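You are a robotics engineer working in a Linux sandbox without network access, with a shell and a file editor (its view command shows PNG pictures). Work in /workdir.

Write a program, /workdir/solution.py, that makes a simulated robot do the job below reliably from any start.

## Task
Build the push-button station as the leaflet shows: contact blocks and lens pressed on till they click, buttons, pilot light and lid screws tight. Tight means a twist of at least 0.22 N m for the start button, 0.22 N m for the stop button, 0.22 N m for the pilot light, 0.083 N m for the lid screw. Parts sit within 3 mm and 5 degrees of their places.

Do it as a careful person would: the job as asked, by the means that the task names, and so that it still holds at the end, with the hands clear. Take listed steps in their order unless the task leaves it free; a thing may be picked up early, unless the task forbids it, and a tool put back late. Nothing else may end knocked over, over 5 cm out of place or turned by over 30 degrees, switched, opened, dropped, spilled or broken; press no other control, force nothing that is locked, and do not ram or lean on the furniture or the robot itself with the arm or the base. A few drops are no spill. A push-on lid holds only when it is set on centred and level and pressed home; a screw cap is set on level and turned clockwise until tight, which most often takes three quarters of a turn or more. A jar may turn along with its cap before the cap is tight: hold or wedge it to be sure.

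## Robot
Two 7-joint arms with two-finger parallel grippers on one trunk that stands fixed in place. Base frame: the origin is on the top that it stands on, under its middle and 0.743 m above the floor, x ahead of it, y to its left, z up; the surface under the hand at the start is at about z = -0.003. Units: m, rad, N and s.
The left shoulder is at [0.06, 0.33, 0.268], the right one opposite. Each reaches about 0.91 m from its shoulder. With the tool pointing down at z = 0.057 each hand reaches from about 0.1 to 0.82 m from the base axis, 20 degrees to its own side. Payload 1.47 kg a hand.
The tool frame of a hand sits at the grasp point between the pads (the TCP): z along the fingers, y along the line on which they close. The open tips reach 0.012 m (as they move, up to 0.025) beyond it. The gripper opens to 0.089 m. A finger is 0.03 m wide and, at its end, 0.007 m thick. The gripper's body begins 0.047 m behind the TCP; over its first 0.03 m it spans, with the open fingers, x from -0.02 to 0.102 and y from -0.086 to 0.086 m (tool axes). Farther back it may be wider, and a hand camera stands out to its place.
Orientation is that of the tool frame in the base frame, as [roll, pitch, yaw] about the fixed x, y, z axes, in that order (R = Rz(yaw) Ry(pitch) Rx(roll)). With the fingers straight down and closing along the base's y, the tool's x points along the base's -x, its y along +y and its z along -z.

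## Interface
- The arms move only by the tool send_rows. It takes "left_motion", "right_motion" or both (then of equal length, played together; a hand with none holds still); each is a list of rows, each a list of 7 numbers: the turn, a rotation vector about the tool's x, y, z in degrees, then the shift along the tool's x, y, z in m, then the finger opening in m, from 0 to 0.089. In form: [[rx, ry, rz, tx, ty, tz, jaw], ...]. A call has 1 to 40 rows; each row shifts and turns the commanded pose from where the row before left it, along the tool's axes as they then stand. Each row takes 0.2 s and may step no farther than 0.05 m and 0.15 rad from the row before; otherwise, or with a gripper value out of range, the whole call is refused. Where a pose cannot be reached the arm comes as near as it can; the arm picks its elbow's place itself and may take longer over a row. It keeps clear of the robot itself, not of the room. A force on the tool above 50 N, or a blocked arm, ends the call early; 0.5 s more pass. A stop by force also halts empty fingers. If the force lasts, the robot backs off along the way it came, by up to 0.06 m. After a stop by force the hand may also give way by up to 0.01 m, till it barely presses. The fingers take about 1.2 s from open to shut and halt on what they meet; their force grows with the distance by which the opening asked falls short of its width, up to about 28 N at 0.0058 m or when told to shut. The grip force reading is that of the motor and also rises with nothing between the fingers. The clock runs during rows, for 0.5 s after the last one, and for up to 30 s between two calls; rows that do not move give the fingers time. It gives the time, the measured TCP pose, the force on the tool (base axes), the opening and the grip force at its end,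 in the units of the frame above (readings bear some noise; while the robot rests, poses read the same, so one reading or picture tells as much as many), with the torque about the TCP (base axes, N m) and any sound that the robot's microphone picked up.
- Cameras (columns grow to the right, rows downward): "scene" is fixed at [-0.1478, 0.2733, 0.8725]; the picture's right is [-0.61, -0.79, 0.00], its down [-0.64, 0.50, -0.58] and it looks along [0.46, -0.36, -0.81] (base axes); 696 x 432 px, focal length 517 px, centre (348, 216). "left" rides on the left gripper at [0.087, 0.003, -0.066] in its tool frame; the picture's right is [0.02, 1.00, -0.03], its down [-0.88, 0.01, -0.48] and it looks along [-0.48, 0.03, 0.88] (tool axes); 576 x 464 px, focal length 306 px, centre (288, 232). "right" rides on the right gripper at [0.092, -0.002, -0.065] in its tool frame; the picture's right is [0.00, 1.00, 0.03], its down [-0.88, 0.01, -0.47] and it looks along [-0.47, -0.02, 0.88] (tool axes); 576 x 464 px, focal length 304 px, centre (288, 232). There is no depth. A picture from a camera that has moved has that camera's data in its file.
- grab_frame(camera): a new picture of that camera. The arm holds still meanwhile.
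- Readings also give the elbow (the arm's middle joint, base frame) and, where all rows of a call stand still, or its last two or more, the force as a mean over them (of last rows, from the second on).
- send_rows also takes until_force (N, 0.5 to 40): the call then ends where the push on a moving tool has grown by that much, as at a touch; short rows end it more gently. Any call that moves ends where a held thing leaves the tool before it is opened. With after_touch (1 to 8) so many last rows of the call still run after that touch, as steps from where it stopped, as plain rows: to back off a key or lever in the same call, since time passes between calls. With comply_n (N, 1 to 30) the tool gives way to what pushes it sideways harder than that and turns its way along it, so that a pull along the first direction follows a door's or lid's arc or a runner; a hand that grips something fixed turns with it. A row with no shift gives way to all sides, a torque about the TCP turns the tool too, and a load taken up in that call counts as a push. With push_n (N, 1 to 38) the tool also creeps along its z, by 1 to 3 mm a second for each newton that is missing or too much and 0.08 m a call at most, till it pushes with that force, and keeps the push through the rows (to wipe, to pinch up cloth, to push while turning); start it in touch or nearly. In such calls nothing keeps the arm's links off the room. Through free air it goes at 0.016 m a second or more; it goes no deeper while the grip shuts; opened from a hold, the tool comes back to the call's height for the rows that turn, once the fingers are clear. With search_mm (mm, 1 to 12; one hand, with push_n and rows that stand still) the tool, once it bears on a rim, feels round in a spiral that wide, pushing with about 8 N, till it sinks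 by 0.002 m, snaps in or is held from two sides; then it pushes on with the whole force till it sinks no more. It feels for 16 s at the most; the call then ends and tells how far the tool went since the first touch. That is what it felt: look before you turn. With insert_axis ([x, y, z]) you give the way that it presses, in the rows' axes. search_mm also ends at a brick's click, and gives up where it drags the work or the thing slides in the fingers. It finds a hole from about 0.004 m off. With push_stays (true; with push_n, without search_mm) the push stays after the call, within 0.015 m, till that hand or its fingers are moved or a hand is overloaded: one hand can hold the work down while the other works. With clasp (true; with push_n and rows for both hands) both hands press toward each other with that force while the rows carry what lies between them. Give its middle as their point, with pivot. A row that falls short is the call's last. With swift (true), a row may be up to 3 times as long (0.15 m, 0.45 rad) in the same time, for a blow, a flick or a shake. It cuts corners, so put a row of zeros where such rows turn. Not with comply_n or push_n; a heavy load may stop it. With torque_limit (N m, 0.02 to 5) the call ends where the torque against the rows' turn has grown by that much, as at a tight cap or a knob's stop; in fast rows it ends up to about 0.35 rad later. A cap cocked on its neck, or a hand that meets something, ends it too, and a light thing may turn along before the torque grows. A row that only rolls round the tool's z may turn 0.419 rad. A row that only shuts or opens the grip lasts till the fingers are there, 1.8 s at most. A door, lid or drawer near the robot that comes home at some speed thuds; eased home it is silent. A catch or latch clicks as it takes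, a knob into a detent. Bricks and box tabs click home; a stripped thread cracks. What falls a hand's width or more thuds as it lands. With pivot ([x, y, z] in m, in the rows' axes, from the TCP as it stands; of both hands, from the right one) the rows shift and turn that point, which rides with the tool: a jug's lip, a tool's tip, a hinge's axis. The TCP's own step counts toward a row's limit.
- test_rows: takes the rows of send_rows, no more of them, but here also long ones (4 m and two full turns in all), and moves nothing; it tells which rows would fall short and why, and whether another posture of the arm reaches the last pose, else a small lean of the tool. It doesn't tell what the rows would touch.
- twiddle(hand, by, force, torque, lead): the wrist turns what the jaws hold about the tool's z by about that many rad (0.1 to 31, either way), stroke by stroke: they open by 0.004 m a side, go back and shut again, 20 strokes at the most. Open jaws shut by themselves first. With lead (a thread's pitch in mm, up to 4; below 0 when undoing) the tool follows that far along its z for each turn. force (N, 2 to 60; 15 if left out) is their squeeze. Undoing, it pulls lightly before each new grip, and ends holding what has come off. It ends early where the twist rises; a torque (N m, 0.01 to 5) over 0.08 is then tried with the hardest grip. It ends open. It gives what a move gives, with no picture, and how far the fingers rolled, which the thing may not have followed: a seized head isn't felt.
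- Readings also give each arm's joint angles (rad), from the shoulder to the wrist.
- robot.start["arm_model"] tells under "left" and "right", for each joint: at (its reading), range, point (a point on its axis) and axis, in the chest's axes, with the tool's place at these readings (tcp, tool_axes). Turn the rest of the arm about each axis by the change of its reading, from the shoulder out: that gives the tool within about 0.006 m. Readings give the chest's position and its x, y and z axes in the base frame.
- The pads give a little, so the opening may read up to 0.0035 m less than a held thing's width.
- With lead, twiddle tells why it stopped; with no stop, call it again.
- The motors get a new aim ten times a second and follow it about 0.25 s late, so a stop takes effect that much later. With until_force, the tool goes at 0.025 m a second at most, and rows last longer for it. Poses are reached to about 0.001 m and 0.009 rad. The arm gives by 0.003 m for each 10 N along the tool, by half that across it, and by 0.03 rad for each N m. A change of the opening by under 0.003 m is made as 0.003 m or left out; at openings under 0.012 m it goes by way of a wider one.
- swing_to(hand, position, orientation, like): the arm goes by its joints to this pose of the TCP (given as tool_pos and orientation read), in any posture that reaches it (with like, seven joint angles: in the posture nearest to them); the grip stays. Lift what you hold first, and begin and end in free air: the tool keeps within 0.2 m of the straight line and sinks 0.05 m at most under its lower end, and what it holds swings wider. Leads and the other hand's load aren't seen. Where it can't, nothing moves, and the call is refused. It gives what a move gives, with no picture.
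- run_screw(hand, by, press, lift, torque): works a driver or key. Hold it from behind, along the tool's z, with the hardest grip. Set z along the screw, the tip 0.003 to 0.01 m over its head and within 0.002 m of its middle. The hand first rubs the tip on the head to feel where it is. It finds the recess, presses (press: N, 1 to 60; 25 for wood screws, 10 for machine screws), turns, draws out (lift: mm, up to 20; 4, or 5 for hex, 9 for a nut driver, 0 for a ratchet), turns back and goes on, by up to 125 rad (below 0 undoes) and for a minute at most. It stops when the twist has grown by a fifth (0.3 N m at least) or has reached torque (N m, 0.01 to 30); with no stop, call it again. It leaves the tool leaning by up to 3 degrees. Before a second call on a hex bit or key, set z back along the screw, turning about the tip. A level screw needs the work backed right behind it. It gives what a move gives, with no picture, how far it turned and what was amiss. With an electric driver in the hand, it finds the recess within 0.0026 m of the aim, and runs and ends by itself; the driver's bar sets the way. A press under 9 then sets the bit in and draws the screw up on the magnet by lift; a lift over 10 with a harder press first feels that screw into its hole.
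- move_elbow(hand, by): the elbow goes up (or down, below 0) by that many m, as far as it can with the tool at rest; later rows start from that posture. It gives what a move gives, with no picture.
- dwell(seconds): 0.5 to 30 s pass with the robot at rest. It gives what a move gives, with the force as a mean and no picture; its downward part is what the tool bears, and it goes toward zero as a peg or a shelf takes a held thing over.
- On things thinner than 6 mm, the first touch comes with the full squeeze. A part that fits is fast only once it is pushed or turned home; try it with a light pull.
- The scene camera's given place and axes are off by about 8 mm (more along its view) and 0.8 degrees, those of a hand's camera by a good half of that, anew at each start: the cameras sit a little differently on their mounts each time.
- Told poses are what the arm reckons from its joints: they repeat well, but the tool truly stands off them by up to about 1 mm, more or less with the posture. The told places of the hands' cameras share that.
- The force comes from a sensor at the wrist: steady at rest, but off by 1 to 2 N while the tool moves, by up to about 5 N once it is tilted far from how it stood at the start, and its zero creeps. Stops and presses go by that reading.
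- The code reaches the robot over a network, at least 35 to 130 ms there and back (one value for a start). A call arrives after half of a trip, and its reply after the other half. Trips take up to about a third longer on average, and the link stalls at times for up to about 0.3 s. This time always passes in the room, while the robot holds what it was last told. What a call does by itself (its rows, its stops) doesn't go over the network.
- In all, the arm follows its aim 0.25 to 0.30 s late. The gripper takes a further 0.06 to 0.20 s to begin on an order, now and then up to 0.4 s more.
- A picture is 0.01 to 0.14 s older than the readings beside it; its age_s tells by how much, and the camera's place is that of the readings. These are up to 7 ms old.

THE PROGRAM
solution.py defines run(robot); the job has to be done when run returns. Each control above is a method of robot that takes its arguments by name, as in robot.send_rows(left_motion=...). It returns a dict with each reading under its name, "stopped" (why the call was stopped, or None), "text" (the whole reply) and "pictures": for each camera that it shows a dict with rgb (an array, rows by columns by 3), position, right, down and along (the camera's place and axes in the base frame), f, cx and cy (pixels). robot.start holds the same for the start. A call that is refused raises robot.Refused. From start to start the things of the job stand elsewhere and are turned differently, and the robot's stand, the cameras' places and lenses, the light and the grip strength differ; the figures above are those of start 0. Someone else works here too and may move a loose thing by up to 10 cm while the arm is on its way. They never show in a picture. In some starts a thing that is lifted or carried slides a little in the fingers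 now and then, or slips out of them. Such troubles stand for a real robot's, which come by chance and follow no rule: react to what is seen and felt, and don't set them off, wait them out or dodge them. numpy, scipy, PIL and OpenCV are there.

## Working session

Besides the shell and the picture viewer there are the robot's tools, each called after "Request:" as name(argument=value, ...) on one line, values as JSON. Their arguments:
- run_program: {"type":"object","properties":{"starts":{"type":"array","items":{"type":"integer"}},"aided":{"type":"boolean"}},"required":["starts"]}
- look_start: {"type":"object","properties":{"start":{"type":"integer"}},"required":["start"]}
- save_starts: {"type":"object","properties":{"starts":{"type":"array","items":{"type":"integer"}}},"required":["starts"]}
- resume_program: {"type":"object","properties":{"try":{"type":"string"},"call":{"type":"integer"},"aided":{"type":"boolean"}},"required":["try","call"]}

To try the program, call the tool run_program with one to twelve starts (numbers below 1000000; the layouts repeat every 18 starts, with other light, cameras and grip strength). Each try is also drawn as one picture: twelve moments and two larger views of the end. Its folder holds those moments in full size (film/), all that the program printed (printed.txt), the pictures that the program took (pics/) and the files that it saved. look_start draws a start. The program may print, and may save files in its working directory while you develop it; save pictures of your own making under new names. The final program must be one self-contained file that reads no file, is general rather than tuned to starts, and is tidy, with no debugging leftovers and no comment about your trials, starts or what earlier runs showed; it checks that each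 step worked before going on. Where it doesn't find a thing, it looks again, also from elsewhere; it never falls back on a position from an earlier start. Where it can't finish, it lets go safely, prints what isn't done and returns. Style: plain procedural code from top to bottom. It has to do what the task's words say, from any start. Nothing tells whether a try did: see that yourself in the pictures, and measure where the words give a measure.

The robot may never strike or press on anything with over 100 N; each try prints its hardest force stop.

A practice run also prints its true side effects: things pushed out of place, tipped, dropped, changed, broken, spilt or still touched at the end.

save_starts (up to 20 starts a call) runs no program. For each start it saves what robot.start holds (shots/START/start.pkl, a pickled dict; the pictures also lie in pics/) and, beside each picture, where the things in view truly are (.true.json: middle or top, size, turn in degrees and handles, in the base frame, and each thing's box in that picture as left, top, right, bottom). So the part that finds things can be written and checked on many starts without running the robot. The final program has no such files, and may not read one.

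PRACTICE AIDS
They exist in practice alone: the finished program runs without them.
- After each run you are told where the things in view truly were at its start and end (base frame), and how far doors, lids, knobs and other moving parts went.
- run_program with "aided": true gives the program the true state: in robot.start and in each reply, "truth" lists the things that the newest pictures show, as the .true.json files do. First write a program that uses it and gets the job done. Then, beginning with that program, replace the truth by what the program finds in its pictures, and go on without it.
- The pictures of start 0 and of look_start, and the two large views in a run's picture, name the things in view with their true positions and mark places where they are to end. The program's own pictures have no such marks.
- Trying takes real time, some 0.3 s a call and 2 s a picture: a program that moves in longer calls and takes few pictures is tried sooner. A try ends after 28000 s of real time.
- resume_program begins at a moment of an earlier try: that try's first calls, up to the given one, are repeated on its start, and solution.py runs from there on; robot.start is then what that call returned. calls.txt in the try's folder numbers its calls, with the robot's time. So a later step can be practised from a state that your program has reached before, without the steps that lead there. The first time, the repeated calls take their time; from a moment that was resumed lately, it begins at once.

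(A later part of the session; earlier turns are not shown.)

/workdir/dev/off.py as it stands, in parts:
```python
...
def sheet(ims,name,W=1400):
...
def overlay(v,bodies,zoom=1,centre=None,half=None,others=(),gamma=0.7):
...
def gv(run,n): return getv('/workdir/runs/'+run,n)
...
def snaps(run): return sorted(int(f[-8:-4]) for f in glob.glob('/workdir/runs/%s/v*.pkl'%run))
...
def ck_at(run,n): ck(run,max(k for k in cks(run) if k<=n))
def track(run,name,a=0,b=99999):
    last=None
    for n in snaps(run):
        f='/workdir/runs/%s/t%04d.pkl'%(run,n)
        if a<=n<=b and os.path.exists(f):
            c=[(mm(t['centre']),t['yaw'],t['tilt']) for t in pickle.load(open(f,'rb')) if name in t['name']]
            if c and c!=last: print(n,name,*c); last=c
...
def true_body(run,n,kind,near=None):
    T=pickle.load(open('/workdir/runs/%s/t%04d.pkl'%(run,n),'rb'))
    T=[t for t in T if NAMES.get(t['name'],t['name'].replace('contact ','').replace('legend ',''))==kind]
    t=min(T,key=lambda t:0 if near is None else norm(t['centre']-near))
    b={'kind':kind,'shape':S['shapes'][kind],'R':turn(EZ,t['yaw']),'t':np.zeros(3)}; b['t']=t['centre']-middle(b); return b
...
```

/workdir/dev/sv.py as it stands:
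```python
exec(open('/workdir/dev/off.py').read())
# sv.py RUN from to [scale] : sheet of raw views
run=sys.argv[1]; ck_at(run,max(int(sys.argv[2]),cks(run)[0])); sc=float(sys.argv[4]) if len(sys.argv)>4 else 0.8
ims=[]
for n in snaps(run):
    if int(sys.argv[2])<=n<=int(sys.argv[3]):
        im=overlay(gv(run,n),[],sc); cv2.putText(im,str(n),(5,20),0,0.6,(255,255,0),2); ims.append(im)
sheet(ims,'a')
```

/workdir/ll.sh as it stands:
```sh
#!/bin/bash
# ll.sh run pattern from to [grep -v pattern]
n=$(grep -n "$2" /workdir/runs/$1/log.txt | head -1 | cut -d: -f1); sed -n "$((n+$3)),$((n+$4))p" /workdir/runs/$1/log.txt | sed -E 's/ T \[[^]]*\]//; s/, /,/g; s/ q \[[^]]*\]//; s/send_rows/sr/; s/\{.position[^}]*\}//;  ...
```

Request:
run_program(starts=[53,54,55,56,61,62,63,65,68,69], aided=true)

```text
start 53: the program ran to its end; ended at 2602 s after 1435 calls; force stops 0; side effects: none; picture: runs/052_start53/film.png
truly, at the start (base frame, m): button box base middle [0.409, 0.094, 0.025], turned -23.0 degrees; cable grommet middle [0.243, -0.337, 0.006], turned -131.0 degrees; blanking grommet middle [0.148, 0.289, 0.006], turned 123.0 degrees; button box lid middle [0.248, 0.502, 0.016], turned -152.0 degrees; green legend plate middle [0.244, -0.054, 0.001], turned 7.0 degrees; red legend plate middle [0.206, -0.024, -0.001], turned 157.0 degrees; white legend plate middle [0.255, 0.173, -0.001], turned 101.0 degrees; green contact block middle [0.449, -0.031, 0.002], turned -112.0 degrees; green contact block middle [0.2, 0.253, 0.002], turned 172.0 degrees; red contact block middle [0.346, 0.241, 0.002], turned -150.0 degrees; red contact block middle [0.418, 0.198, 0.002], turned 116.0 degrees; white contact block middle [0.41, 0.392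, 0.002], turned -64.0 degrees; blue contact block middle [0.266, 0.299, 0.002], turned -90.0 degrees; start button middle [0.363, -0.055, 0.013], turned 87.0 degrees; stop button middle [0.421, -0.177, 0.014], turned -77.0 degrees; pilot light middle [0.44, -0.098, 0.014], turned -38.0 degrees
truly, at the end (base frame, m): button box base middle [0.305, 0.102, 0.025], turned 46.0 degrees; cable grommet middle [0.24, 0.021, 0.012], turned -134.0 degrees; blanking grommet middle [0.382, 0.17, 0.012], turned 46.0 degrees; button box lid middle [0.305, 0.102, 0.041], turned 46.0 degrees; green legend plate middle [0.27, 0.06, 0.059], turned 46.0 degrees; red legend plate middle [0.307, 0.1, 0.059], turned 46.0 degrees; white legend plate middle [0.345, 0.139, 0.059], turned 46.0 degrees; start button middle [0.264, 0.066, 0.063], turned -126.0 degrees; stop button middle [0.302, 0.105, 0.072], turned -129.0 degrees; pilot light middle [0.34, 0.144, 0.064], turned 96.0 degrees; amber lens middle [0.34, 0.144, 0.082], turned 85.0 degrees; lid screw middle [0.355, 0.184, 0.052], turned 104.0 degrees
[491] Setback: the fingers did not get to the white grommet
[505] Setback: the fingers did not get to the white grommet
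[926] Setback: the screw lies otherwise than it seemed to
[1430] The station is built.

start 54: the program ran to its end; ended at 2116 s after 1215 calls; force stops 0; side effects: none; picture: runs/052_start54/film.png
truly, at the start (base frame, m): button box base middle [0.339, -0.104, 0.024], turned -98.0 degrees; cable grommet middle [0.334, 0.081, 0.006], turned -97.0 degrees; blanking grommet middle [0.457, -0.251, 0.006], turned -76.0 degrees; button box lid middle [0.373, 0.236, 0.015], turned -158.0 degrees; green legend plate middle [0.516, -0.371, -0.001], turned 177.0 degrees; red legend plate middle [0.384, -0.471, -0.001], turned -113.0 degrees; white legend plate middle [0.262, -0.249, -0.001], turned -119.0 degrees; green contact block middle [0.375, -0.299, 0.003], turned 163.0 degrees; red contact block middle [0.477, 0.1, 0.003], turned 89.0 degrees; red contact block middle [0.445, -0.141, 0.003], turned 160.0 degrees; blue contact block middle [0.429, -0.046, 0.003], turned -178.0 degrees; start button middle [0.209, -0.556, 0.013], turned -30.0 degrees; stop button middle [0.431, -0.365, 0.014], turned -80.0 degrees; pilot light middle [0.159, -0.406, 0.013], turned 155.0 degrees; lid screw middle [0.48, -0.07, 0.001], turned -171.0 degrees; lid screw middle [0.464, -0.302, 0.001], turned -61.0 degrees
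truly, at the end (base frame, m): button box base middle [0.286, -0.03, 0.024], turned -90.0 degrees; cable grommet middle [0.276, 0.066, 0.012], turned 90.0 degrees; blanking grommet middle [0.277, -0.126, 0.012], turned 90.0 degrees; button box lid middle [0.286, -0.031, 0.039], turned -90.0 degrees; green legend plate middle [0.282, 0.02, 0.056], turned -90.0 degrees; red legend plate middle [0.283, -0.031, 0.056], turned -90.0 degrees; white legend plate middle [0.283, -0.081, 0.056], turned -90.0 degrees; start button middle [0.289, 0.02, 0.06], turned 77.0 degrees; stop button middle [0.29, -0.031, 0.068], turned 29.0 degrees; pilot light middle [0.29, -0.081, 0.06], turned -138.0 degrees; amber lens middle [0.29, -0.081, 0.077], turned -180.0 degrees; lid screw middle [0.304, 0.058, 0.049], turned 180.0 degrees; red screwdriver middle [0.409, -0.562, 0.103], turned -135.0 degrees
[1215] The station is built.

start 55: the program ran to its end; ended at 2828 s after 1508 calls; force stops 0; side effects: none; picture: runs/052_start55/film.png
truly, at the start (base frame, m): button box base middle [0.315, 0.086, 0.025], turned -82.0 degrees; cable grommet middle [0.171, -0.004, 0.005], turned -8.0 degrees; blanking grommet middle [0.109, 0.25, 0.005], turned 166.0 degrees; button box lid middle [0.165, 0.499, 0.015], turned 175.0 degrees; green legend plate middle [0.115, 0.042, -0.002], turned 178.0 degrees; red legend plate middle [0.199, 0.2, -0.002], turned -40.0 degrees; white legend plate middle [0.126, -0.091, -0.002], turned -2.0 degrees; green contact block middle [0.106, 0.172, 0.002], turned 90.0 degrees; green contact block middle [0.479, 0.354, 0.002], turned -168.0 degrees; red contact block middle [0.274, 0.344, 0.002], turned 141.0 degrees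; red contact block middle [0.449, 0.127, 0.002], turned 69.0 degrees; white contact block middle [0.227, 0.398, 0.002], turned -26.0 degrees; blue contact block middle [0.39, 0.352, 0.002], turned 162.0 degrees; start button middle [0.204, 0.115, 0.012], turned -74.0 degrees; stop button middle [0.42, -0.006, 0.014], turned 174.0 degrees; pilot light middle [0.36, 0.274, 0.013], turned -61.0 degrees
truly, at the end (base frame, m): button box base middle [0.318, 0.035, 0.025], turned -92.0 degrees; cable grommet middle [0.312, 0.141, 0.011], turned 88.0 degrees; blanking grommet middle [0.305, -0.07, 0.011], turned 88.0 degrees; button box lid middle [0.319, 0.035, 0.041], turned -92.0 degrees; green legend plate middle [0.317, 0.091, 0.06], turned -92.0 degrees; red legend plate middle [0.316, 0.035, 0.059], turned -92.0 degrees; white legend plate middle [0.314, -0.02, 0.06], turned -91.0 degrees; start button middle [0.325, 0.09, 0.064], turned -18.0 degrees; stop button middle [0.323, 0.035, 0.072], turned 44.0 degrees; pilot light middle [0.321, -0.021, 0.064], turned -13.0 degrees; amber lens middle [0.321, -0.021, 0.083], turned -99.0 degrees; lid screw middle [0.342, 0.131, 0.052], turned 43.0 degrees
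[448] Setback: the white grommet lies otherwise than it seemed to
[456] Setback: the white grommet is not between the fingers
[535] Setback: the fingers did not get to the white grommet
[1278] Setback: the right arm did not get through
[1501] The station is built.

start 56: the program ran to its end; ended at 3542 s after 1947 calls; force stops 0; side effects: none; picture: runs/052_start56/film.png
truly, at the start (base frame, m): button box base middle [0.238, -0.035, 0.028], turned 175.0 degrees; cable grommet middle [0.308, 0.045, 0.008], turned 85.0 degrees; blanking grommet middle [0.088, 0.024, 0.008], turned -173.0 degrees; button box lid middle [0.408, 0.105, 0.018], turned -103.0 degrees; green legend plate middle [0.366, -0.303, 0.001], turned -12.0 degrees; white legend plate middle [0.296, -0.389, 0.001], turned 177.0 degrees; green contact block middle [0.26, -0.28, 0.005], turned -167.0 degrees; green contact block middle [0.39, -0.171, 0.005], turned 56.0 degrees; red contact block middle [0.335, -0.212, 0.005], turned -59.0 degrees; blue contact block middle [0.109, -0.131, 0.005], turned -87.0 degrees; start button middle [0.432, -0.293, 0.016], turned 97.0 degrees; stop button middle [0.215, -0.208, 0.017], turned 170.0 degrees; pilot light middle [0.288, -0.145, 0.016], turned 87.0 degrees; amber lens middle [0.319, 0.274, 0.007], turned 72.0 degrees; lid screw middle [0.379, -0.454, 0.003], turned -20.0 degrees; lid screw middle [0.381, -0.104, 0.003], turned -67.0 degrees
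truly, at the end (base frame, m): button box base middle [0.23, -0.002, 0.028], turned 74.0 degrees; blanking grommet middle [0.267, 0.094, 0.015], turned 74.0 degrees; button box lid middle [0.229, -0.002, 0.043], turned 74.0 degrees; green legend plate middle [0.217, -0.055, 0.062], turned 74.0 degrees; red legend plate middle [0.233, -0.002, 0.062], turned 74.0 degrees; white legend plate middle [0.316, -0.061, 0.024], turned 66.0 degrees; green contact block middle [0.208, -0.065, 0.023], turned -106.0 degrees; red contact block middle [0.222, -0.013, 0.023], turned 74.0 degrees; white contact block middle [0.237, 0.039, 0.023], turned -106.0 degrees; start button middle [0.432, -0.293, 0.016], turned 97.0 degrees; stop button middle [0.215, -0.208, 0.017], turned 170.0 degrees; pilot light middle [0.288, -0.145, 0.016], turned 87.0 degrees; lid screw middle [0.381, -0.104, 0.003], turned -67.0 degrees; red screwdriver middle [0.379, -0.541, 0.112], turned -106.0 degrees
[116] Setback: the green block is not between the fingers
[381] Setback: the red block lies otherwise than it seemed to
[744] Setback: the white plate slipped out of the fingers
[906] Setback: the white plate was not found
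[1028] Setback: the white plate was not found
[1159] Setback: the white plate was not found
[1292] Setback: the white plate was not found
[1415] Setback: the white plate was not found
[1555] Setback: the white plate was not found
[1690] Setback: the white plate was not found
[1818] Setback: the white plate was not found
[1938] Setback: the white plate was not found
[1938] Stopped: a step failed again and again
[1943] Not done: white plate, start button, pilot button, stop button, screw, screw, lens

start 61: the program ran to its end; ended at 2452 s after 1378 calls; force stops 0; side effects: none; picture: runs/052_start61/film.png
truly, at the start (base frame, m): button box base middle [0.274, 0.199, 0.023], turned 168.0 degrees; cable grommet middle [0.395, 0.083, 0.003], turned -2.0 degrees; blanking grommet middle [0.29, -0.027, 0.003], turned -172.0 degrees; button box lid middle [0.532, 0.334, 0.013], turned -169.0 degrees; green legend plate middle [0.249, -0.376, -0.004], turned 65.0 degrees; red legend plate middle [0.482, 0.015, -0.004], turned -111.0 degrees; white legend plate middle [0.226, -0.083, -0.004], turned -107.0 degrees; green contact block middle [0.503, 0.412, 0.0], turned 18.0 degrees; green contact block middle [0.288, 0.424, 0.0], turned 94.0 degrees; red contact block middle [0.349, 0.285, 0.0], turned 17.0 degrees; red contact block middle [0.471, -0.041, 0.0], turned -111.0 degrees; white contact block middle [0.41, 0.033, 0.0], turned 177.0 degrees; blue contact block middle [0.265, 0.293, 0.0], turned 162.0 degrees; start button middle [0.396, -0.254, 0.01], turned -121.0 degrees; stop button middle [0.487, -0.348, 0.012], turned 36.0 degrees; pilot light middle [0.581, -0.279, 0.011], turned -24.0 degrees
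truly, at the end (base frame, m): button box base middle [0.248, 0.072, 0.023], turned -103.0 degrees; cable grommet middle [0.262, 0.175, 0.01], turned -103.0 degrees; button box lid middle [0.248, 0.071, 0.038], turned -103.0 degrees; green legend plate middle [0.257, 0.125, 0.057], turned -103.0 degrees; red legend plate middle [0.245, 0.072, 0.057], turned -103.0 degrees; white legend plate middle [0.233, 0.018, 0.057], turned -104.0 degrees; start button middle [0.264, 0.124, 0.061], turned 164.0 degrees; stop button middle [0.252, 0.07, 0.07], turned -165.0 degrees; pilot light middle [0.24, 0.017, 0.062], turned -6.0 degrees; amber lens middle [0.24, 0.017, 0.08], turned -105.0 degrees; lid screw middle [0.289, 0.16, 0.05], turned -22.0 degrees
[88] Setback: the right arm did not get through
[240] Setback: the red block is not between the fingers
[545] Setback: the green plate does not sit in its place
[1370] The station is built.

start 62: the program ran to its end; ended at 3228 s after 1803 calls; force stops 0; side effects: none; picture: runs/052_start62/film.png
truly, at the start (base frame, m): button box base middle [0.314, -0.189, 0.026], turned -76.0 degrees; cable grommet middle [0.402, 0.221, 0.006], turned 126.0 degrees; blanking grommet middle [0.47, -0.052, 0.006], turned 109.0 degrees; button box lid middle [0.41, 0.079, 0.016], turned -84.0 degrees; green legend plate middle [0.477, -0.295, -0.001], turned 107.0 degrees; red legend plate middle [0.407, -0.244, -0.001], turned -69.0 degrees; white legend plate middle [0.373, -0.409, -0.001], turned 128.0 degrees; green contact block middle [0.296, -0.004, 0.003], turned -142.0 degrees; green contact block middle [0.24, -0.027, 0.003], turned -66.0 degrees; red contact block middle [0.075, -0.165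, 0.003], turned 149.0 degrees; red contact block middle [0.469, -0.131, 0.003], turned 23.0 degrees; white contact block middle [0.101, 0.077, 0.003], turned -47.0 degrees; blue contact block middle [0.396, -0.182, 0.003], turned -103.0 degrees; start button middle [0.366, -0.485, 0.014], turned 20.0 degrees; stop button middle [0.539, -0.455, 0.015], turned -44.0 degrees; pilot light middle [0.217, -0.341, 0.014], turned 176.0 degrees
truly, at the end (base frame, m): button box base middle [0.301, -0.018, 0.026], turned -94.0 degrees; blanking grommet middle [0.284, -0.124, 0.013], turned 86.0 degrees; button box lid middle [0.301, -0.019, 0.042], turned -94.0 degrees; green legend plate middle [0.302, 0.038, 0.061], turned -94.0 degrees; red legend plate middle [0.301, -0.015, 0.062], turned -137.0 degrees; white legend plate middle [0.294, -0.075, 0.061], turned -96.0 degrees; start button middle [0.309, 0.037, 0.066], turned 48.0 degrees; stop button middle [0.306, -0.019, 0.076], turned -23.0 degrees; pilot light middle [0.302, -0.075, 0.066], turned 47.0 degrees; amber lens middle [0.302, -0.075, 0.085], turned 27.0 degrees; lid screw middle [0.328, 0.078, 0.054], turned -57.0 degrees; lid screw middle [0.315, -0.117, 0.054], turned -118.0 degrees; red screwdriver middle [0.415, -0.586, 0.114], turned -118.0 degrees
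[578] Setback: the red plate slipped out of the fingers
[614] Setback: the red plate may have tipped as it was set down
[1002] Setback: the red plate lay askew
[1032] Setback: the red plate lay askew
[1062] Setback: the red plate lay askew
[1092] Setback: the red plate lay askew
[1122] Setback: the red plate lay askew
[1151] Setback: the red plate lay askew
[1245] Setback: the stop button did not get tight
[1801] The station is built.

start 63: the program ran to its end; ended at 2575 s after 1402 calls; force stops 0; side effects: none; picture: runs/052_start63/film.png
truly, at the start (base frame, m): button box base middle [0.157, -0.123, 0.023], turned -86.0 degrees; cable grommet middle [0.303, -0.077, 0.004], turned -21.0 degrees; blanking grommet middle [0.199, -0.295, 0.004], turned -155.0 degrees; button box lid middle [0.404, 0.086, 0.014], turned 99.0 degrees; green legend plate middle [0.484, -0.414, -0.003], turned 38.0 degrees; red legend plate middle [0.438, -0.237, -0.003], turned 50.0 degrees; green contact block middle [0.39, 0.288, 0.001], turned -135.0 degrees; green contact block middle [0.178, 0.087, 0.001], turned 87.0 degrees; red contact block middle [0.476, -0.098, 0.001], turned -94.0 degrees; red contact block middle [0.066, 0.156, 0.001], turned -51.0 degrees; white contact block middle [0.486, 0.042, 0.001], turned -128.0 degrees; blue contact block middle [0.275, 0.021, 0.001], turned 71.0 degrees; start button middle [0.352, -0.451, 0.011], turned 149.0 degrees; stop button middle [0.386, -0.125, 0.013], turned 138.0 degrees; pilot light middle [0.45, -0.147, 0.012], turned 44.0 degrees; amber lens middle [0.335, -0.278, 0.003], turned 120.0 degrees
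truly, at the end (base frame, m): button box base middle [0.254, -0.006, 0.023], turned -99.0 degrees; blanking grommet middle [0.228, -0.104, 0.01], turned 81.0 degrees; button box lid middle [0.253, -0.007, 0.038], turned -99.0 degrees; green legend plate middle [0.259, 0.046, 0.056], turned -99.0 degrees; red legend plate middle [0.25, -0.006, 0.056], turned -99.0 degrees; white legend plate middle [0.242, -0.058, 0.056], turned -99.0 degrees; start button middle [0.266, 0.045, 0.06], turned -124.0 degrees; stop button middle [0.258, -0.007, 0.069], turned 42.0 degrees; pilot light middle [0.249, -0.06, 0.061], turned 64.0 degrees; amber lens middle [0.249, -0.06, 0.079], turned 110.0 degrees; lid screw middle [0.288, 0.082, 0.049], turned 88.0 degrees; lid screw middle [0.258, -0.1, 0.049], turned 62.0 degrees; red screwdriver middle [0.372, -0.571, 0.106], turned -122.0 degrees
[355] Setback: the blue block is not between the fingers
[973] Setback: the fingers did not get to the screw
[975] Setback: the right arm did not get through
[1397] The station is built.

start 65: the program ran to its end; ended at 2061 s after 1214 calls; force stops 0; side effects: none; picture: runs/052_start65/film.png
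truly, at the start (base frame, m): button box base middle [0.442, -0.396, 0.025], turned 122.0 degrees; cable grommet middle [0.446, -0.112, 0.005], turned -33.0 degrees; blanking grommet middle [0.347, 0.1, 0.005], turned -32.0 degrees; button box lid middle [0.292, 0.066, 0.015], turned -38.0 degrees; green legend plate middle [0.594, -0.194, -0.002], turned -67.0 degrees; red legend plate middle [0.351, -0.234, -0.002], turned -105.0 degrees; white legend plate middle [0.854, -0.192, -0.002], turned -147.0 degrees; green contact block middle [0.403, -0.18, 0.002], turned -154.0 degrees; green contact block middle [0.283, -0.007, 0.002], turned 42.0 degrees; red contact block middle [0.355, -0.111, 0.002], turned -30.0 degrees; red contact block middle [0.188, 0.05, 0.002], turned 69.0 degrees; white contact block middle [0.251, -0.161, 0.002], turned 41.0 degrees; blue contact block middle [0.298, -0.349, 0.002], turned 50.0 degrees; start button middle [0.545, -0.54, 0.013], turned -132.0 degrees; stop button middle [0.484, -0.235, 0.014], turned -41.0 degrees; pilot light middle [0.521, -0.092, 0.013], turned 120.0 degrees
truly, at the end (base frame, m): button box base middle [0.228, -0.089, 0.025], turned -97.0 degrees; blanking grommet middle [0.206, -0.192, 0.012], turned -97.0 degrees; button box lid middle [0.227, -0.089, 0.041], turned -97.0 degrees; green legend plate middle [0.225, -0.034, 0.061], turned -98.0 degrees; red legend plate middle [0.224, -0.088, 0.059], turned -96.0 degrees; white legend plate middle [0.217, -0.142, 0.059], turned -96.0 degrees; green contact block middle [0.241, -0.021, 0.02], turned -97.0 degrees; green contact block middle [0.237, -0.049, 0.02], turned 83.0 degrees; red contact block middle [0.231, -0.103, 0.02], turned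 83.0 degrees; red contact block middle [0.234, -0.076, 0.02], turned 83.0 degrees; white contact block middle [0.228, -0.131, 0.02], turned 83.0 degrees; blue contact block middle [0.224, -0.158, 0.02], turned 84.0 degrees; start button middle [0.545, -0.54, 0.013], turned -132.0 degrees; stop button middle [0.484, -0.235, 0.014], turned -41.0 degrees; pilot light middle [0.521, -0.092, 0.013], turned 120.0 degrees; amber lens middle [0.134, 0.063, 0.004], turned 69.0 degrees
[432] Setback: the left arm did not get through
[433] Setback: the left arm did not get through
[434] Setback: the left arm did not get through
[437] Setback: the left arm did not get through
[574] Setback: the right arm did not get through
[596] Setback: the left arm did not get through
[607] Setback: the right arm did not get through
[632] Setback: the right arm did not get through
[740] Setback: the green plate does not sit in its place
[802] Setback: the green plate was not found
[920] Setback: the green plate was not found
[976] Setback: the green plate was not found
[1032] Setback: the green plate was not found
[1088] Setback: the green plate was not found
[1144] Setback: the green plate was not found
[1200] Setback: the green plate was not found
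CRASH

start 68: the program ran to its end; ended at 2751 s after 1528 calls; force stops 0; side effects: none; picture: runs/052_start68/film.png
truly, at the start (base frame, m): button box base middle [0.281, -0.101, 0.022], turned -81.0 degrees; cable grommet middle [0.14, -0.084, 0.004], turned -35.0 degrees; blanking grommet middle [0.206, 0.114, 0.004], turned 154.0 degrees; button box lid middle [0.364, 0.156, 0.013], turned 89.0 degrees; green legend plate middle [0.497, -0.408, -0.004], turned 85.0 degrees; red legend plate middle [0.36, -0.103, -0.004], turned -14.0 degrees; white legend plate middle [0.085, -0.152, -0.004], turned -94.0 degrees; green contact block middle [0.346, -0.03, 0.0], turned -112.0 degrees; green contact block middle [0.209, 0.234, 0.0], turned 64.0 degrees; red contact block middle [0.439, -0.004, 0.0], turned -140.0 degrees; red contact block middle [0.03, 0.227, 0.0], turned 49.0 degrees; white contact block middle [0.292, 0.115, 0.0], turned -61.0 degrees; blue contact block middle [0.455, -0.292, 0.0], turned -30.0 degrees; stop button middle [0.415, -0.239, 0.012], turned -106.0 degrees; pilot light middle [0.365, -0.412, 0.011], turned 146.0 degrees; amber lens middle [0.213, 0.02, 0.002], turned 125.0 degrees
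truly, at the end (base frame, m): button box base middle [0.27, -0.027, 0.022], turned -101.0 degrees; cable grommet middle [0.279, 0.073, 0.01], turned -101.0 degrees; button box lid middle [0.27, -0.027, 0.037], turned -100.0 degrees; green legend plate middle [0.277, 0.025, 0.056], turned -99.0 degrees; red legend plate middle [0.267, -0.027, 0.055], turned -101.0 degrees; white legend plate middle [0.258, -0.079, 0.056], turned -102.0 degrees; start button middle [0.284, 0.024, 0.059], turned 167.0 degrees; stop button middle [0.274, -0.028, 0.068], turned -7.0 degrees; pilot light middle [0.265, -0.08, 0.06], turned -151.0 degrees; amber lens middle [0.265, -0.08, 0.078], turned 24.0 degrees; lid screw middle [0.306, 0.059, 0.048], turned -68.0 degrees; red screwdriver middle [0.381, -0.473, 0.105], turned -130.0 degrees
[84] Setback: the base slipped out of the fingers
[298] Setback: the left arm did not get through
[310] Setback: the red block slipped out of the fingers
[356] Setback: the base lies otherwise than it seemed to
[671] Setback: the red plate slipped out of the fingers
[1138] Setback: the screw lies otherwise than it seemed to
[1523] The station is built.

start 69: the program ran to its end; ended at 2362 s after 1361 calls; force stops 0; side effects: none; picture: runs/052_start69/film.png
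truly, at the start (base frame, m): button box base middle [0.173, 0.149, 0.023], turned 87.0 degrees; cable grommet middle [0.328, 0.292, 0.005], turned 45.0 degrees; blanking grommet middle [0.083, 0.19, 0.005], turned 147.0 degrees; button box lid middle [0.382, 0.049, 0.014], turned -54.0 degrees; green legend plate middle [0.461, -0.14, -0.002], turned -53.0 degrees; red legend plate middle [0.221, -0.096, -0.002], turned -3.0 degrees; white legend plate middle [0.275, -0.345, -0.002], turned 73.0 degrees; green contact block middle [0.377, 0.272, 0.002], turned 22.0 degrees; green contact block middle [0.475, 0.2, 0.002], turned -154.0 degrees; red contact block middle [0.353, 0.395, 0.002], turned 132.0 degrees; red contact block middle [0.412, 0.213, 0.002], turned 105.0 degrees; white contact block middle [0.506, 0.364, 0.002], turned -59.0 degrees; blue contact block middle [0.169, 0.004, 0.002], turned -116.0 degrees; start button middle [0.46, -0.279, 0.012], turned -67.0 degrees; stop button middle [0.386, -0.128, 0.013], turned -69.0 degrees; pilot light middle [0.361, -0.244, 0.012], turned -167.0 degrees
truly, at the end (base frame, m): button box base middle [0.246, 0.068, 0.023], turned 83.0 degrees; blanking grommet middle [0.267, 0.165, 0.011], turned 83.0 degrees; button box lid middle [0.247, 0.067, 0.038], turned 83.0 degrees; green legend plate middle [0.243, 0.015, 0.056], turned 83.0 degrees; red legend plate middle [0.25, 0.066, 0.056], turned 83.0 degrees; white legend plate middle [0.256, 0.118, 0.056], turned 83.0 degrees; start button middle [0.236, 0.016, 0.06], turned -145.0 degrees; stop button middle [0.243, 0.068, 0.068], turned -60.0 degrees; pilot light middle [0.249, 0.119, 0.06], turned 80.0 degrees; lid screw middle [0.239, 0.159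, 0.049], turned 73.0 degrees
[970] Setback: the screwdriver slid in the fingers
[1355] The station is built.
```

```bash
cd /workdir; export OMP_NUM_THREADS=1 OPENBLAS_NUM_THREADS=1; W=170 ./ll.sh 052_start56 "plate slipped" -12 22 "swing_to\|snap"; sed -n 83,96p dev/off.py; python dev/sv.py 052_start56 745 760 0.8
```

```text
734 sr r 5 [296.8,-390.2,90.1] F [0.3,0.2,0.3] w 0.0464 g 0.1
735 sr r 1 [297.6,-389.5,90.3] F [0.5,0.0,0.3] w 0.0585 g 0.1
   # refit white plate [-0.6,0.7,-0.2] -0.0 0.64
737 sr r 1 {uf7} [296.6,-389.1,70.1] F [0.1,-0.1,0.6] w 0.0585 g 0.0
738 sr r 5 {uf7.0} [296.6,-389.0,29.4] F [0.1,-0.1,0.1] w 0.0585 g 0.1
739 sr r 10 {uf4.0} [297.3,-389.1,21.8] F [0.2,0.5,-0.1] w 0.0585 g 0.1 @10 TOUCH
740 sr r 1 [295.9,-389.0,23.9] F [0.1,0.5,0.1] w 0.0585 g 0.1
741 sr r 1 [296.3,-389.1,23.9] F [-0.5,0.7,3.1] w 0.0502 g 27.3
742 sr r 3 [295.0,-388.8,73.1] F [0.0,-0.2,0.0] w 0.0498 g 26.8
743 sr r 1 [294.8,-388.7,92.6] F [0.4,0.1,0.1] w 0.0498 g 27.1
!! Setback: the white plate slipped out of the fingers
CHECKPOINT 744
== install white plate cpu 260
745 sr r 1 [299.0,-11.0,130.2] F [0.2,0.6,0.6] w 0.0228 g 0.1
746 sr r 6 [298.6,-11.5,179.8] F [0.7,0.3,0.0] w 0.0228 g 0.1
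747 sr r 4 [299.5,33.9,201.0] F [-0.1,-0.1,0.2] w 0.0228 g 0.0
754 sr r 1 [309.7,-62.2,83.2] F [0.4,0.1,0.9] w 0.0228 g 0.1
756 sr r 1 [309.8,-62.3,91.7] F [0.1,0.4,-0.1] w 0.0228 g 0.0
758 sr r 1 [285.5,-85.7,82.0] F [-0.2,0.0,0.7] w 0.0228 g 0.0
760 sr r 1 [285.4,-86.0,92.5] F [0.6,0.2,0.1] w 0.0228 g 0.1
762 sr r 1 [310.8,-88.4,82.1] F [0.0,0.1,0.7] w 0.0228 g 0.0
   # inspect white plate [299.9,-76.0,4.3] 0.07 [291.0,-64.5,4.3] [0.0,0.0,1.0] cpu 1.1
def track(run,name,a=0,b=99999):
    last=None
    for n in snaps(run):
        f='/workdir/runs/%s/t%04d.pkl'%(run,n)
        if a<=n<=b and os.path.exists(f):
            c=[(mm(t['centre']),t['yaw'],t['tilt']) for t in pickle.load(open(f,'rb')) if name in t['name']]
            if c and c!=last: print(n,name,*c); last=c
def part_of(kind,i=0): return [p for p in S['parts'] if p['kind']==kind][i]
def true_body(run,n,kind,near=None):
    T=pickle.load(open('/workdir/runs/%s/t%04d.pkl'%(run,n),'rb'))
    T=[t for t in T if NAMES.get(t['name'],t['name'].replace('contact ','').replace('legend ',''))==kind]
    t=min(T,key=lambda t:0 if near is None else norm(t['centre']-near))
    b={'kind':kind,'shape':S['shapes'][kind],'R':turn(EZ,t['yaw']),'t':np.zeros(3)}; b['t']=t['centre']-middle(b); return b
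def layout(k):
```

View /workdir/v/a.png

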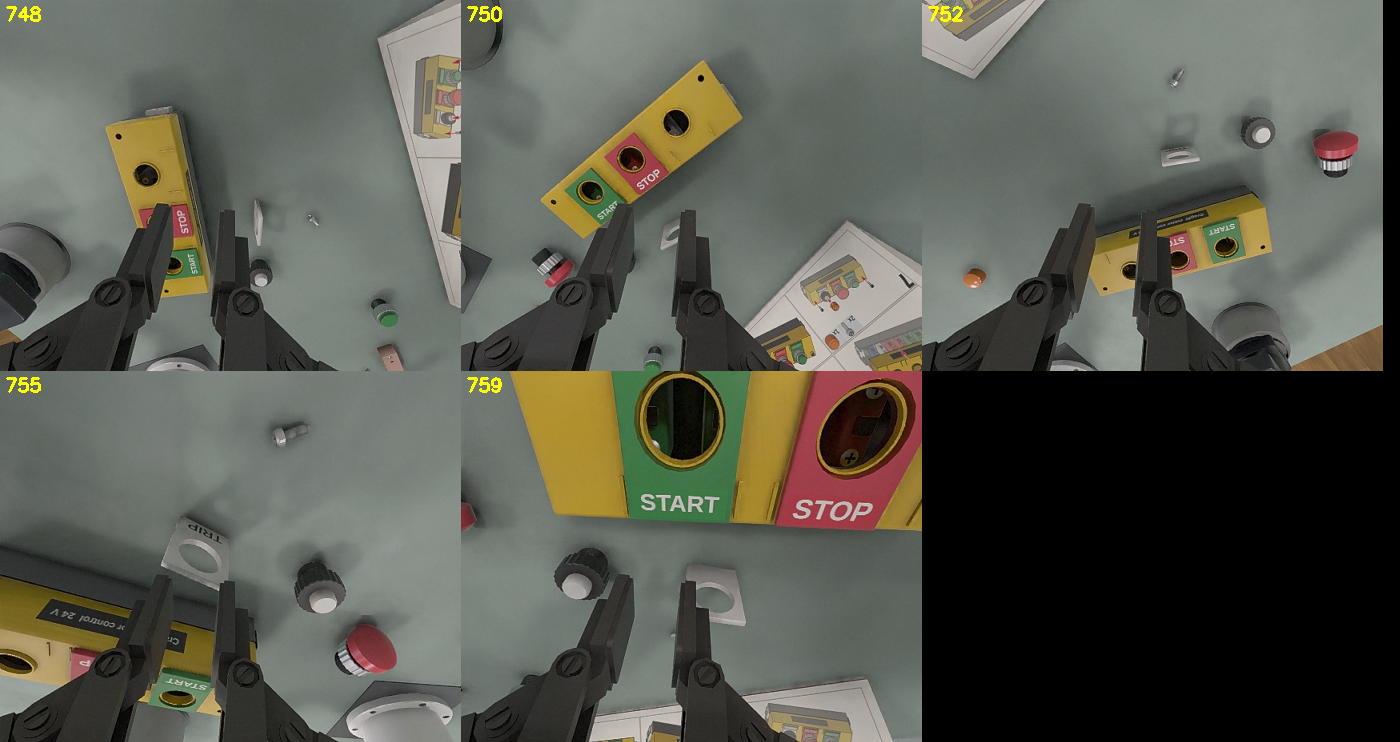

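```bash
cd /workdir; export OMP_NUM_THREADS=1 OPENBLAS_NUM_THREADS=1; W=140 ./ll.sh 052_start62 "== install stop" 0 85 "swing_to\|snap\|refit\|plancpu\|uf7" | tail -n 48; python - <<'E'
exec(open('/workdir/dev/off.py').read())
track('052_start62','red legend',640,1300)
E
```

```text
904 sr r 9 [544.9,-441.8,99.1] F [0.8,0.5,-0.3] w 0.0412 g 0.1
905 sr r 1 [544.6,-441.5,98.8] F [0.8,0.4,-0.4] w 0.0533 g 0.0
909 sr r 5 {uf4.0} [544.0,-442.6,34.5] F [0.9,0.4,0.0] w 0.0533 g 0.2
910 sr r 1 [543.8,-442.4,33.9] F [0.9,0.4,0.0] w 0.0409 g 28.4
911 sr r 3 [543.4,-442.2,83.8] F [1.0,0.4,-0.8] w 0.0409 g 28.3
912 sr r 5 [542.9,-441.9,246.3] F [0.9,0.5,-0.7] w 0.0409 g 28.0
914 sr r 5 [430.2,-117.4,73.4] F [0.8,0.6,-0.8] w 0.0409 g 27.8
   # inhand stop button [-0.2,-0.1,-0.2] [-0.0,-0.7,0.0] 0.27
917 sr r 8 {uf4.0} [430.8,-117.0,33.5] F [0.7,0.9,0.2] w 0.0409 g 27.6 @7 TOUCH
918 sr r 1 [430.8,-117.0,33.5] F [1.0,0.6,-0.1] w 0.0504 g 0.1
919 sr r 3 [430.7,-116.9,93.7] F [0.9,0.4,-0.6] w 0.0504 g 0.1
   # take stop button 3.03 right [420.8,-107.0,15.4] grip [-13.7,0.0,45.9] w 41.1 lean 16 64 to [432.0,-16.0,-3.4]
922 sr r 1 [429.5,-122.1,97.4] F [1.2,0.3,-0.2] w 0.0536 g 0.1
926 sr r 5 {uf4.0} [430.4,-123.8,32.1] F [1.3,0.3,0.0] w 0.0536 g 0.1
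927 sr r 1 [430.4,-123.7,32.3] F [0.9,0.1,0.2] w 0.04 g 27.5
928 sr r 3 [429.9,-123.8,82.3] F [1.1,0.4,-0.6] w 0.04 g 27.8
929 sr r 1 [429.3,-124.8,116.6] F [1.0,0.5,-1.1] w 0.04 g 27.8
931 sr r 1 [431.8,-2.6,82.5] F [0.5,1.4,-1.0] w 0.04 g 28.0
   # inhand stop button [0.0,-0.1,0.0] [-0.0,-0.2,-0.0] 0.58
934 sr r 8 {uf4.0} [432.0,-2.0,44.8] F [0.6,1.2,-0.2] w 0.04 g 28.2 @5 TOUCH
935 sr r 1 [432.0,-2.0,44.8] F [0.6,1.3,-0.5] w 0.0491 g 0.1
936 sr r 3 [432.0,-2.5,104.4] F [0.3,1.3,-0.8] w 0.0491 g 0.0
   # take stop button 0.21 right [432.3,-16.1,22.4] grip [0.0,0.0,53.3] w 41.1 lean 0 0 to 30
938 sr r 2 [431.8,-2.4,146.8] F [0.3,1.2,-0.7] w 0.0491 g 0.1
940 sr r 1 [432.3,-16.3,115.2] F [0.4,0.3,-0.6] w 0.0491 g 0.2
941 sr r 1 [432.2,-15.7,115.4] F [0.7,0.5,-0.1] w 0.0533 g 0.0
945 sr r 5 {uf4.0} [432.1,-17.0,49.8] F [0.8,0.7,-0.2] w 0.0533 g 0.0
946 sr r 1 [432.0,-17.1,50.1] F [0.5,0.4,0.1] w 0.0403 g 27.8
947 sr r 3 [432.1,-16.7,100.5] F [0.9,0.7,-0.9] w 0.0403 g 27.4
948 sr r 1 [431.8,-16.9,116.8] F [0.9,0.5,-0.9] w 0.0403 g 27.9
   # inhand stop button [-0.0,0.0,-0.0] [0.0,0.5,-0.0] 0.3
951 sr r 1 [306.2,-2.1,130.7] F [0.5,0.3,-0.5] w 0.0403 g 28.3
953 sr r 13 {uf4.0} [306.2,-2.7,107.0] F [0.2,-0.3,2.0] w 0.0403 g 28.4
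   # over stop button [-0.0,0.1,4.3] 
954 sr r 1 [306.1,-2.4,105.9] F [0.7,0.6,-0.1] w 0.0472 g 0.0
955 sr r 6 [306.2,-2.3,106.0] F [0.6,0.5,-0.2] w 0.0472 g 0.0
956 sr r 1 [305.9,-2.3,106.0] F [0.7,0.4,-0.3] w 0.04 g 28.0
957 sr r 1 [306.1,-2.1,105.9] F [-1.1,-1.9,6.2] w 0.04 g 28.2
958 sr r 26 {'torque_limit': 0.08} [306.4,-1.8,104.6] F [-0.9,0.2,4.2] w 0.04 g 28.6
959 sr r 1 [306.2,-2.7,104.5] F [0.7,0.6,0.4] w 0.04 g 28.2
960 sr r 1 [306.4,-2.6,104.5] F [0.9,0.5,-0.4] w 0.0468 g 0.1
961 sr r 14 [306.1,-2.2,104.6] F [0.8,0.6,-0.2] w 0.0468 g 0.1
962 sr r 1 [306.3,-2.1,104.8] F [0.8,0.6,0.0] w 0.0409 g 27.5
963 sr r 1 [306.4,-1.9,104.8] F [-1.1,-1.9,6.4] w 0.0409 g 27.3
964 sr r 26 {'torque_limit': 0.08} [306.6,-1.8,103.8] F [0.2,0.2,0.6] w 0.0409 g 27.5 @21 the torque grew by the amount asked; the commanded
965 sr r 1 [306.6,-1.8,103.8] F [0.5,0.5,0.1] w 0.0409 g 26.8
966 sr r 1 [306.6,-1.9,103.7] F [0.7,0.7,-0.2] w 0.0484 g 0.1
967 sr r 3 [306.3,-2.4,164.0] F [0.7,0.6,-0.4] w 0.0484 g 0.1
642 red legend ([435.0, 30.0, -1.0], 180.0, 0)
666 red legend ([297.0, 0.0, 107.0], -96.0, 0)
672 red legend ([298.0, 0.0, 62.0], -95.0, 0)
703 red legend ([297.0, -1.0, 62.0], -96.0, 0)
757 red legend ([298.0, 0.0, 62.0], -96.0, 0)
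770 red legend ([299.0, -2.0, 63.0], -100.0, 5)
833 red legend ([298.0, -2.0, 63.0], -100.0, 4)
841 red legend ([299.0, -2.0, 63.0], -100.0, 4)
906 red legend ([299.0, -1.0, 63.0], -100.0, 4)
968 red legend ([300.0, -2.0, 64.0], -113.0, 0)
1006 red legend ([300.0, -5.0, 64.0], -111.0, 0)
1036 red legend ([300.0, -8.0, 64.0], -111.0, 0)
1066 red legend ([301.0, -11.0, 64.0], -110.0, 0)
1096 red legend ([301.0, -14.0, 64.0], -109.0, 0)
1126 red legend ([301.0, -17.0, 64.0], -108.0, 0)
1155 red legend ([301.0, -21.0, 64.0], -108.0, 0)
1163 red legend ([300.0, -21.0, 64.0], -108.0, 0)
1255 red legend ([301.0, -15.0, 62.0], -137.0, 2)
```

```bash
cd /workdir; export OMP_NUM_THREADS=1 OPENBLAS_NUM_THREADS=1; W=150 ./ll.sh 052_start62 "^757 snap" 0 22 "swing_to"; echo; W=150 ./ll.sh 052_start65 "green plate does not sit" -42 0 "swing_to\|snap"; python - <<'E'
exec(open('/workdir/dev/off.py').read())
track('052_start65','green legend',700,760)
track('052_start61','green legend',500,600)
E
```

```text
757 snap left 1531
   # over pilot button [0.4,0.6,0.2] seen
   # sits pilot button True 1 0.63
   # TRUE [('button box b',[301.0,0.0,26.0],-96.0,0),('pilot light',[300.0,-57.0,69.0],-136.0,0)]
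CHECKPOINT 757
== tighten_button start button cpu 220
762 sr r 6 [291.6,-101.9,108.5] F [1.1,-0.6,0.1] w 0.0412 g 0.0
763 sr r 1 [291.5,-101.8,108.5] F [1.1,-0.6,0.1] w 0.0812 g 0.0
764 snap right 1542
   # refit box [0.1,0.9,0.1] -0.1 0.62
765 sr r 7 {uf8} [291.3,-100.3,48.0] F [1.3,-0.4,0.4] w 0.0812 g 0.0
766 sr r 1 [291.3,-100.4,47.9] F [1.1,-0.6,1.1] w 0.0628 g 27.9
   # brace right [101.0,0.0,51.7] 1.39 4 cpu 1.4
769 sr l 1 [311.1,55.4,153.6] F [0.1,0.7,0.1] w 0.0409 g 0.1
770 snap left 1565
   # refit box [0.2,-0.1,0.0] 0.0 0.6
771 sr l 1 {uf7} [311.5,55.9,134.4] F [0.2,0.5,0.3] w 0.0409 g 0.0

710 sr r 12 {uf4.0} [593.7,-194.4,16.6] F [1.5,1.1,0.8] w 0.0627 g 0.2 @12 TOUCH
711 sr r 1 [593.3,-194.1,18.9] F [1.7,0.7,0.2] w 0.0627 g 0.1
712 sr r 1 [593.3,-193.7,19.3] F [1.5,0.8,0.2] w 0.0509 g 27.1
713 sr r 3 [593.1,-194.0,69.1] F [1.4,1.1,-0.1] w 0.0509 g 27.0
714 sr r 1 [593.0,-194.2,85.8] F [1.1,0.8,-0.2] w 0.0509 g 27.0
   # inhand green plate [0.1,0.0,0.1] [-0.1,-0.1,0.1] 0.19
   # refit box [0.0,0.2,-0.1] -0.0 0.7
717 sr r 1 [233.4,-34.1,108.0] F [1.6,1.0,0.3] w 0.0509 g 26.6
718 sr r 3 {uf7.0} [233.6,-33.9,86.4] F [1.4,0.9,-0.1] w 0.0509 g 27.5
719 sr r 8 {uf4.0} [233.4,-34.0,83.3] F [1.3,1.1,0.6] w 0.0509 g 27.2 @6 TOUCH
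   # over green plate [-0.0,-0.0,2.1] 
   # over green plate [-0.0,-0.0,2.1] 
720 sr r 1 [233.4,-34.1,86.8] F [1.6,1.0,0.1] w 0.0509 g 27.1
721 sr r 1 {uf7.0} [233.4,-34.2,86.6] F [1.6,1.1,0.1] w 0.0509 g 27.0
722 sr r 8 {uf4.0} [233.9,-33.5,83.2] F [1.7,1.0,0.4] w 0.0509 g 27.4 @6 TOUCH
   # over green plate [-0.4,0.6,2.1] 
   # over green plate [-0.4,0.6,2.1] 
723 sr r 1 [233.7,-33.5,86.3] F [1.5,1.3,0.0] w 0.0509 g 26.9
724 sr r 1 {uf7.0} [232.8,-33.6,86.5] F [1.5,0.9,-0.1] w 0.0509 g 27.2
725 sr r 8 {uf4.0} [232.6,-34.0,82.4] F [1.8,1.1,0.8] w 0.0509 g 27.0 @7 TOUCH
   # over green plate [-0.0,-0.8,1.2] 
726 sr r 1 [232.4,-34.5,83.0] F [1.4,1.2,-0.2] w 0.0576 g 0.1
727 sr r 4 [232.6,-34.2,143.1] F [1.5,1.3,0.0] w 0.0576 g 0.1
   # sits green plate False 1 0.09
729 sr r 1 [225.4,-30.6,129.0] F [1.6,1.0,0.4] w 0.0576 g 0.0
   # sits green plate False 3 0.11
   # sits green plate False 3 0.11
   # refit box [0.0,0.0,0.0] 0.0 0.6
!! Setback: the green plate does not sit in its place
700 green legend ([594.0, -194.0, -2.0], -67.0, 0)
716 green legend ([233.0, -34.0, 102.0], -97.0, 3)
728 green legend ([225.0, -34.0, 61.0], -97.0, 3)
505 green legend ([437.0, -120.0, 36.0], -180.0, 0)
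510 green legend ([437.0, -120.0, -4.0], -180.0, 0)
527 green legend ([254.0, 127.0, 102.0], -101.0, 1)
533 green legend ([274.0, 105.0, 59.0], -142.0, 4)
```

```bash
cd /workdir; export OMP_NUM_THREADS=1 OPENBLAS_NUM_THREADS=1; W=150 ./ll.sh 052_start61 "^527 snap" -8 14 "swing_to"; cat > dev/x5.py <<'E'
exec(open('/workdir/dev/off.py').read())
ims=[]
for r,ns in (('052_start65',(716,728,731)),('052_start61',(527,533))):
    ck_at(r,ns[0])
    for n in ns:
        n=min(k for k in snaps(r) if k>=n); v=gv(r,n); ims.append(overlay(v,[],1.5,true_body(r,n,'green plate')['t'],150))
sheet(ims,'a')
E
python dev/x5.py; grep -h "inhand .* plate" runs/052*/log.txt | awk '{printf "%s:%s ", substr($3,1,1), $NF}'; echo; grep -h "over .* plate" runs/052*/log.txt runs/047*/log.txt| grep -v seen | uniq | sed -E 's/.*over (.).*, ([-0-9.]*)\].*/\1\2/' | tr '\n' ' '
```

```text
519 sr r 1 {uf7} [436.5,-120.5,61.3] F [0.0,0.0,0.5] w 0.0621 g 0.1
520 sr r 4 {uf7.0} [436.4,-120.2,20.8] F [-0.1,0.0,0.5] w 0.0621 g 0.0
521 sr r 11 {uf4.0} [436.7,-120.0,14.2] F [-0.2,-0.1,1.1] w 0.0624 g 0.1 @10 TOUCH
522 sr r 1 [436.3,-120.1,16.3] F [0.0,0.0,0.4] w 0.0621 g 0.1
523 sr r 1 [436.3,-120.2,17.2] F [-0.1,0.0,0.5] w 0.0508 g 27.0
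524 sr r 3 [435.8,-120.4,67.3] F [-0.1,0.0,0.2] w 0.0508 g 26.8
525 sr r 1 [435.7,-120.0,83.0] F [0.0,0.0,0.2] w 0.0508 g 26.5
527 snap right 1096
   # inhand green plate [-0.1,-0.2,-0.1] [0.1,0.8,-0.1] 0.4
   # refit box [-0.5,0.3,0.7] -0.0 0.71
528 sr r 1 [254.5,127.3,106.3] F [0.0,0.1,0.1] w 0.0508 g 27.4
529 sr r 3 {uf7.0} [254.9,127.7,84.1] F [-0.1,-0.1,0.3] w 0.0508 g 27.3
530 sr r 8 {uf4.0} [254.8,127.4,79.5] F [-0.1,0.1,0.4] w 0.0508 g 27.1 @8 TOUCH
   # over green plate [-0.1,0.4,0.7] 
531 sr r 1 [254.7,127.5,79.6] F [-0.1,0.1,0.1] w 0.0568 g 0.1
532 sr r 3 [254.6,127.5,139.0] F [0.0,-0.1,0.1] w 0.0568 g 0.1
533 snap right 1107
   # sits green plate False 1 0.04
534 sr r 1 [259.0,117.4,126.2] F [-0.1,-0.1,0.1] w 0.0568 g 0.1
535 snap right 1108
537 snap right 1110
g:0.54 r:0.48 r:0.37 w:0.44 g:0.4 r:0.41 w:0.41 g:0.68 g:0.44 r:0.39 w:0.32 g:0.28 r:0.44 r:0.58 r:0.43 g:0.52 g:0.4 g:0.36 r:0.42 w:0.24 g:0.37 r:0.55 w:0.62 r:0.28 g:0.37 r:0.4 w:0.64 w:0.48 g:0.19 r:0.3 w:0.65 w:0.32 g:0.33 r:0.62 r:0.37 w:0.55 w:0.57 g:0.52 r:0.35 w:0.64 w:0.56 
g0.4 r-0.2 w-0.1 g0.8 r-0.2 w-0.1 g-0.1 r0.6 w0.0 g-0.9 r-0.3 g0.7 g0.1 r0.5 w0.0 g0.2 w0.0 r0.3 g0.4 r0.3 w0.4 g2.1 g2.1 g1.2 r-0.2 w-0.2 g0.3 r0.0 w-0.0 g-0.3 r0.3 w0.2 g-0.1 r1.1 w-0.4 g0.1 r-0.2 w1.1 g0.2 r0.4 w0.1 g-0.2 r0.0 w0.1 g0.2 r-0.6 w0.8 g0.1 r0.4 w-0.1 g0.3 r0.0 w1.2 g-0.2 w0.4 r0.2 g-0.1 r0.2 w1.3 
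```

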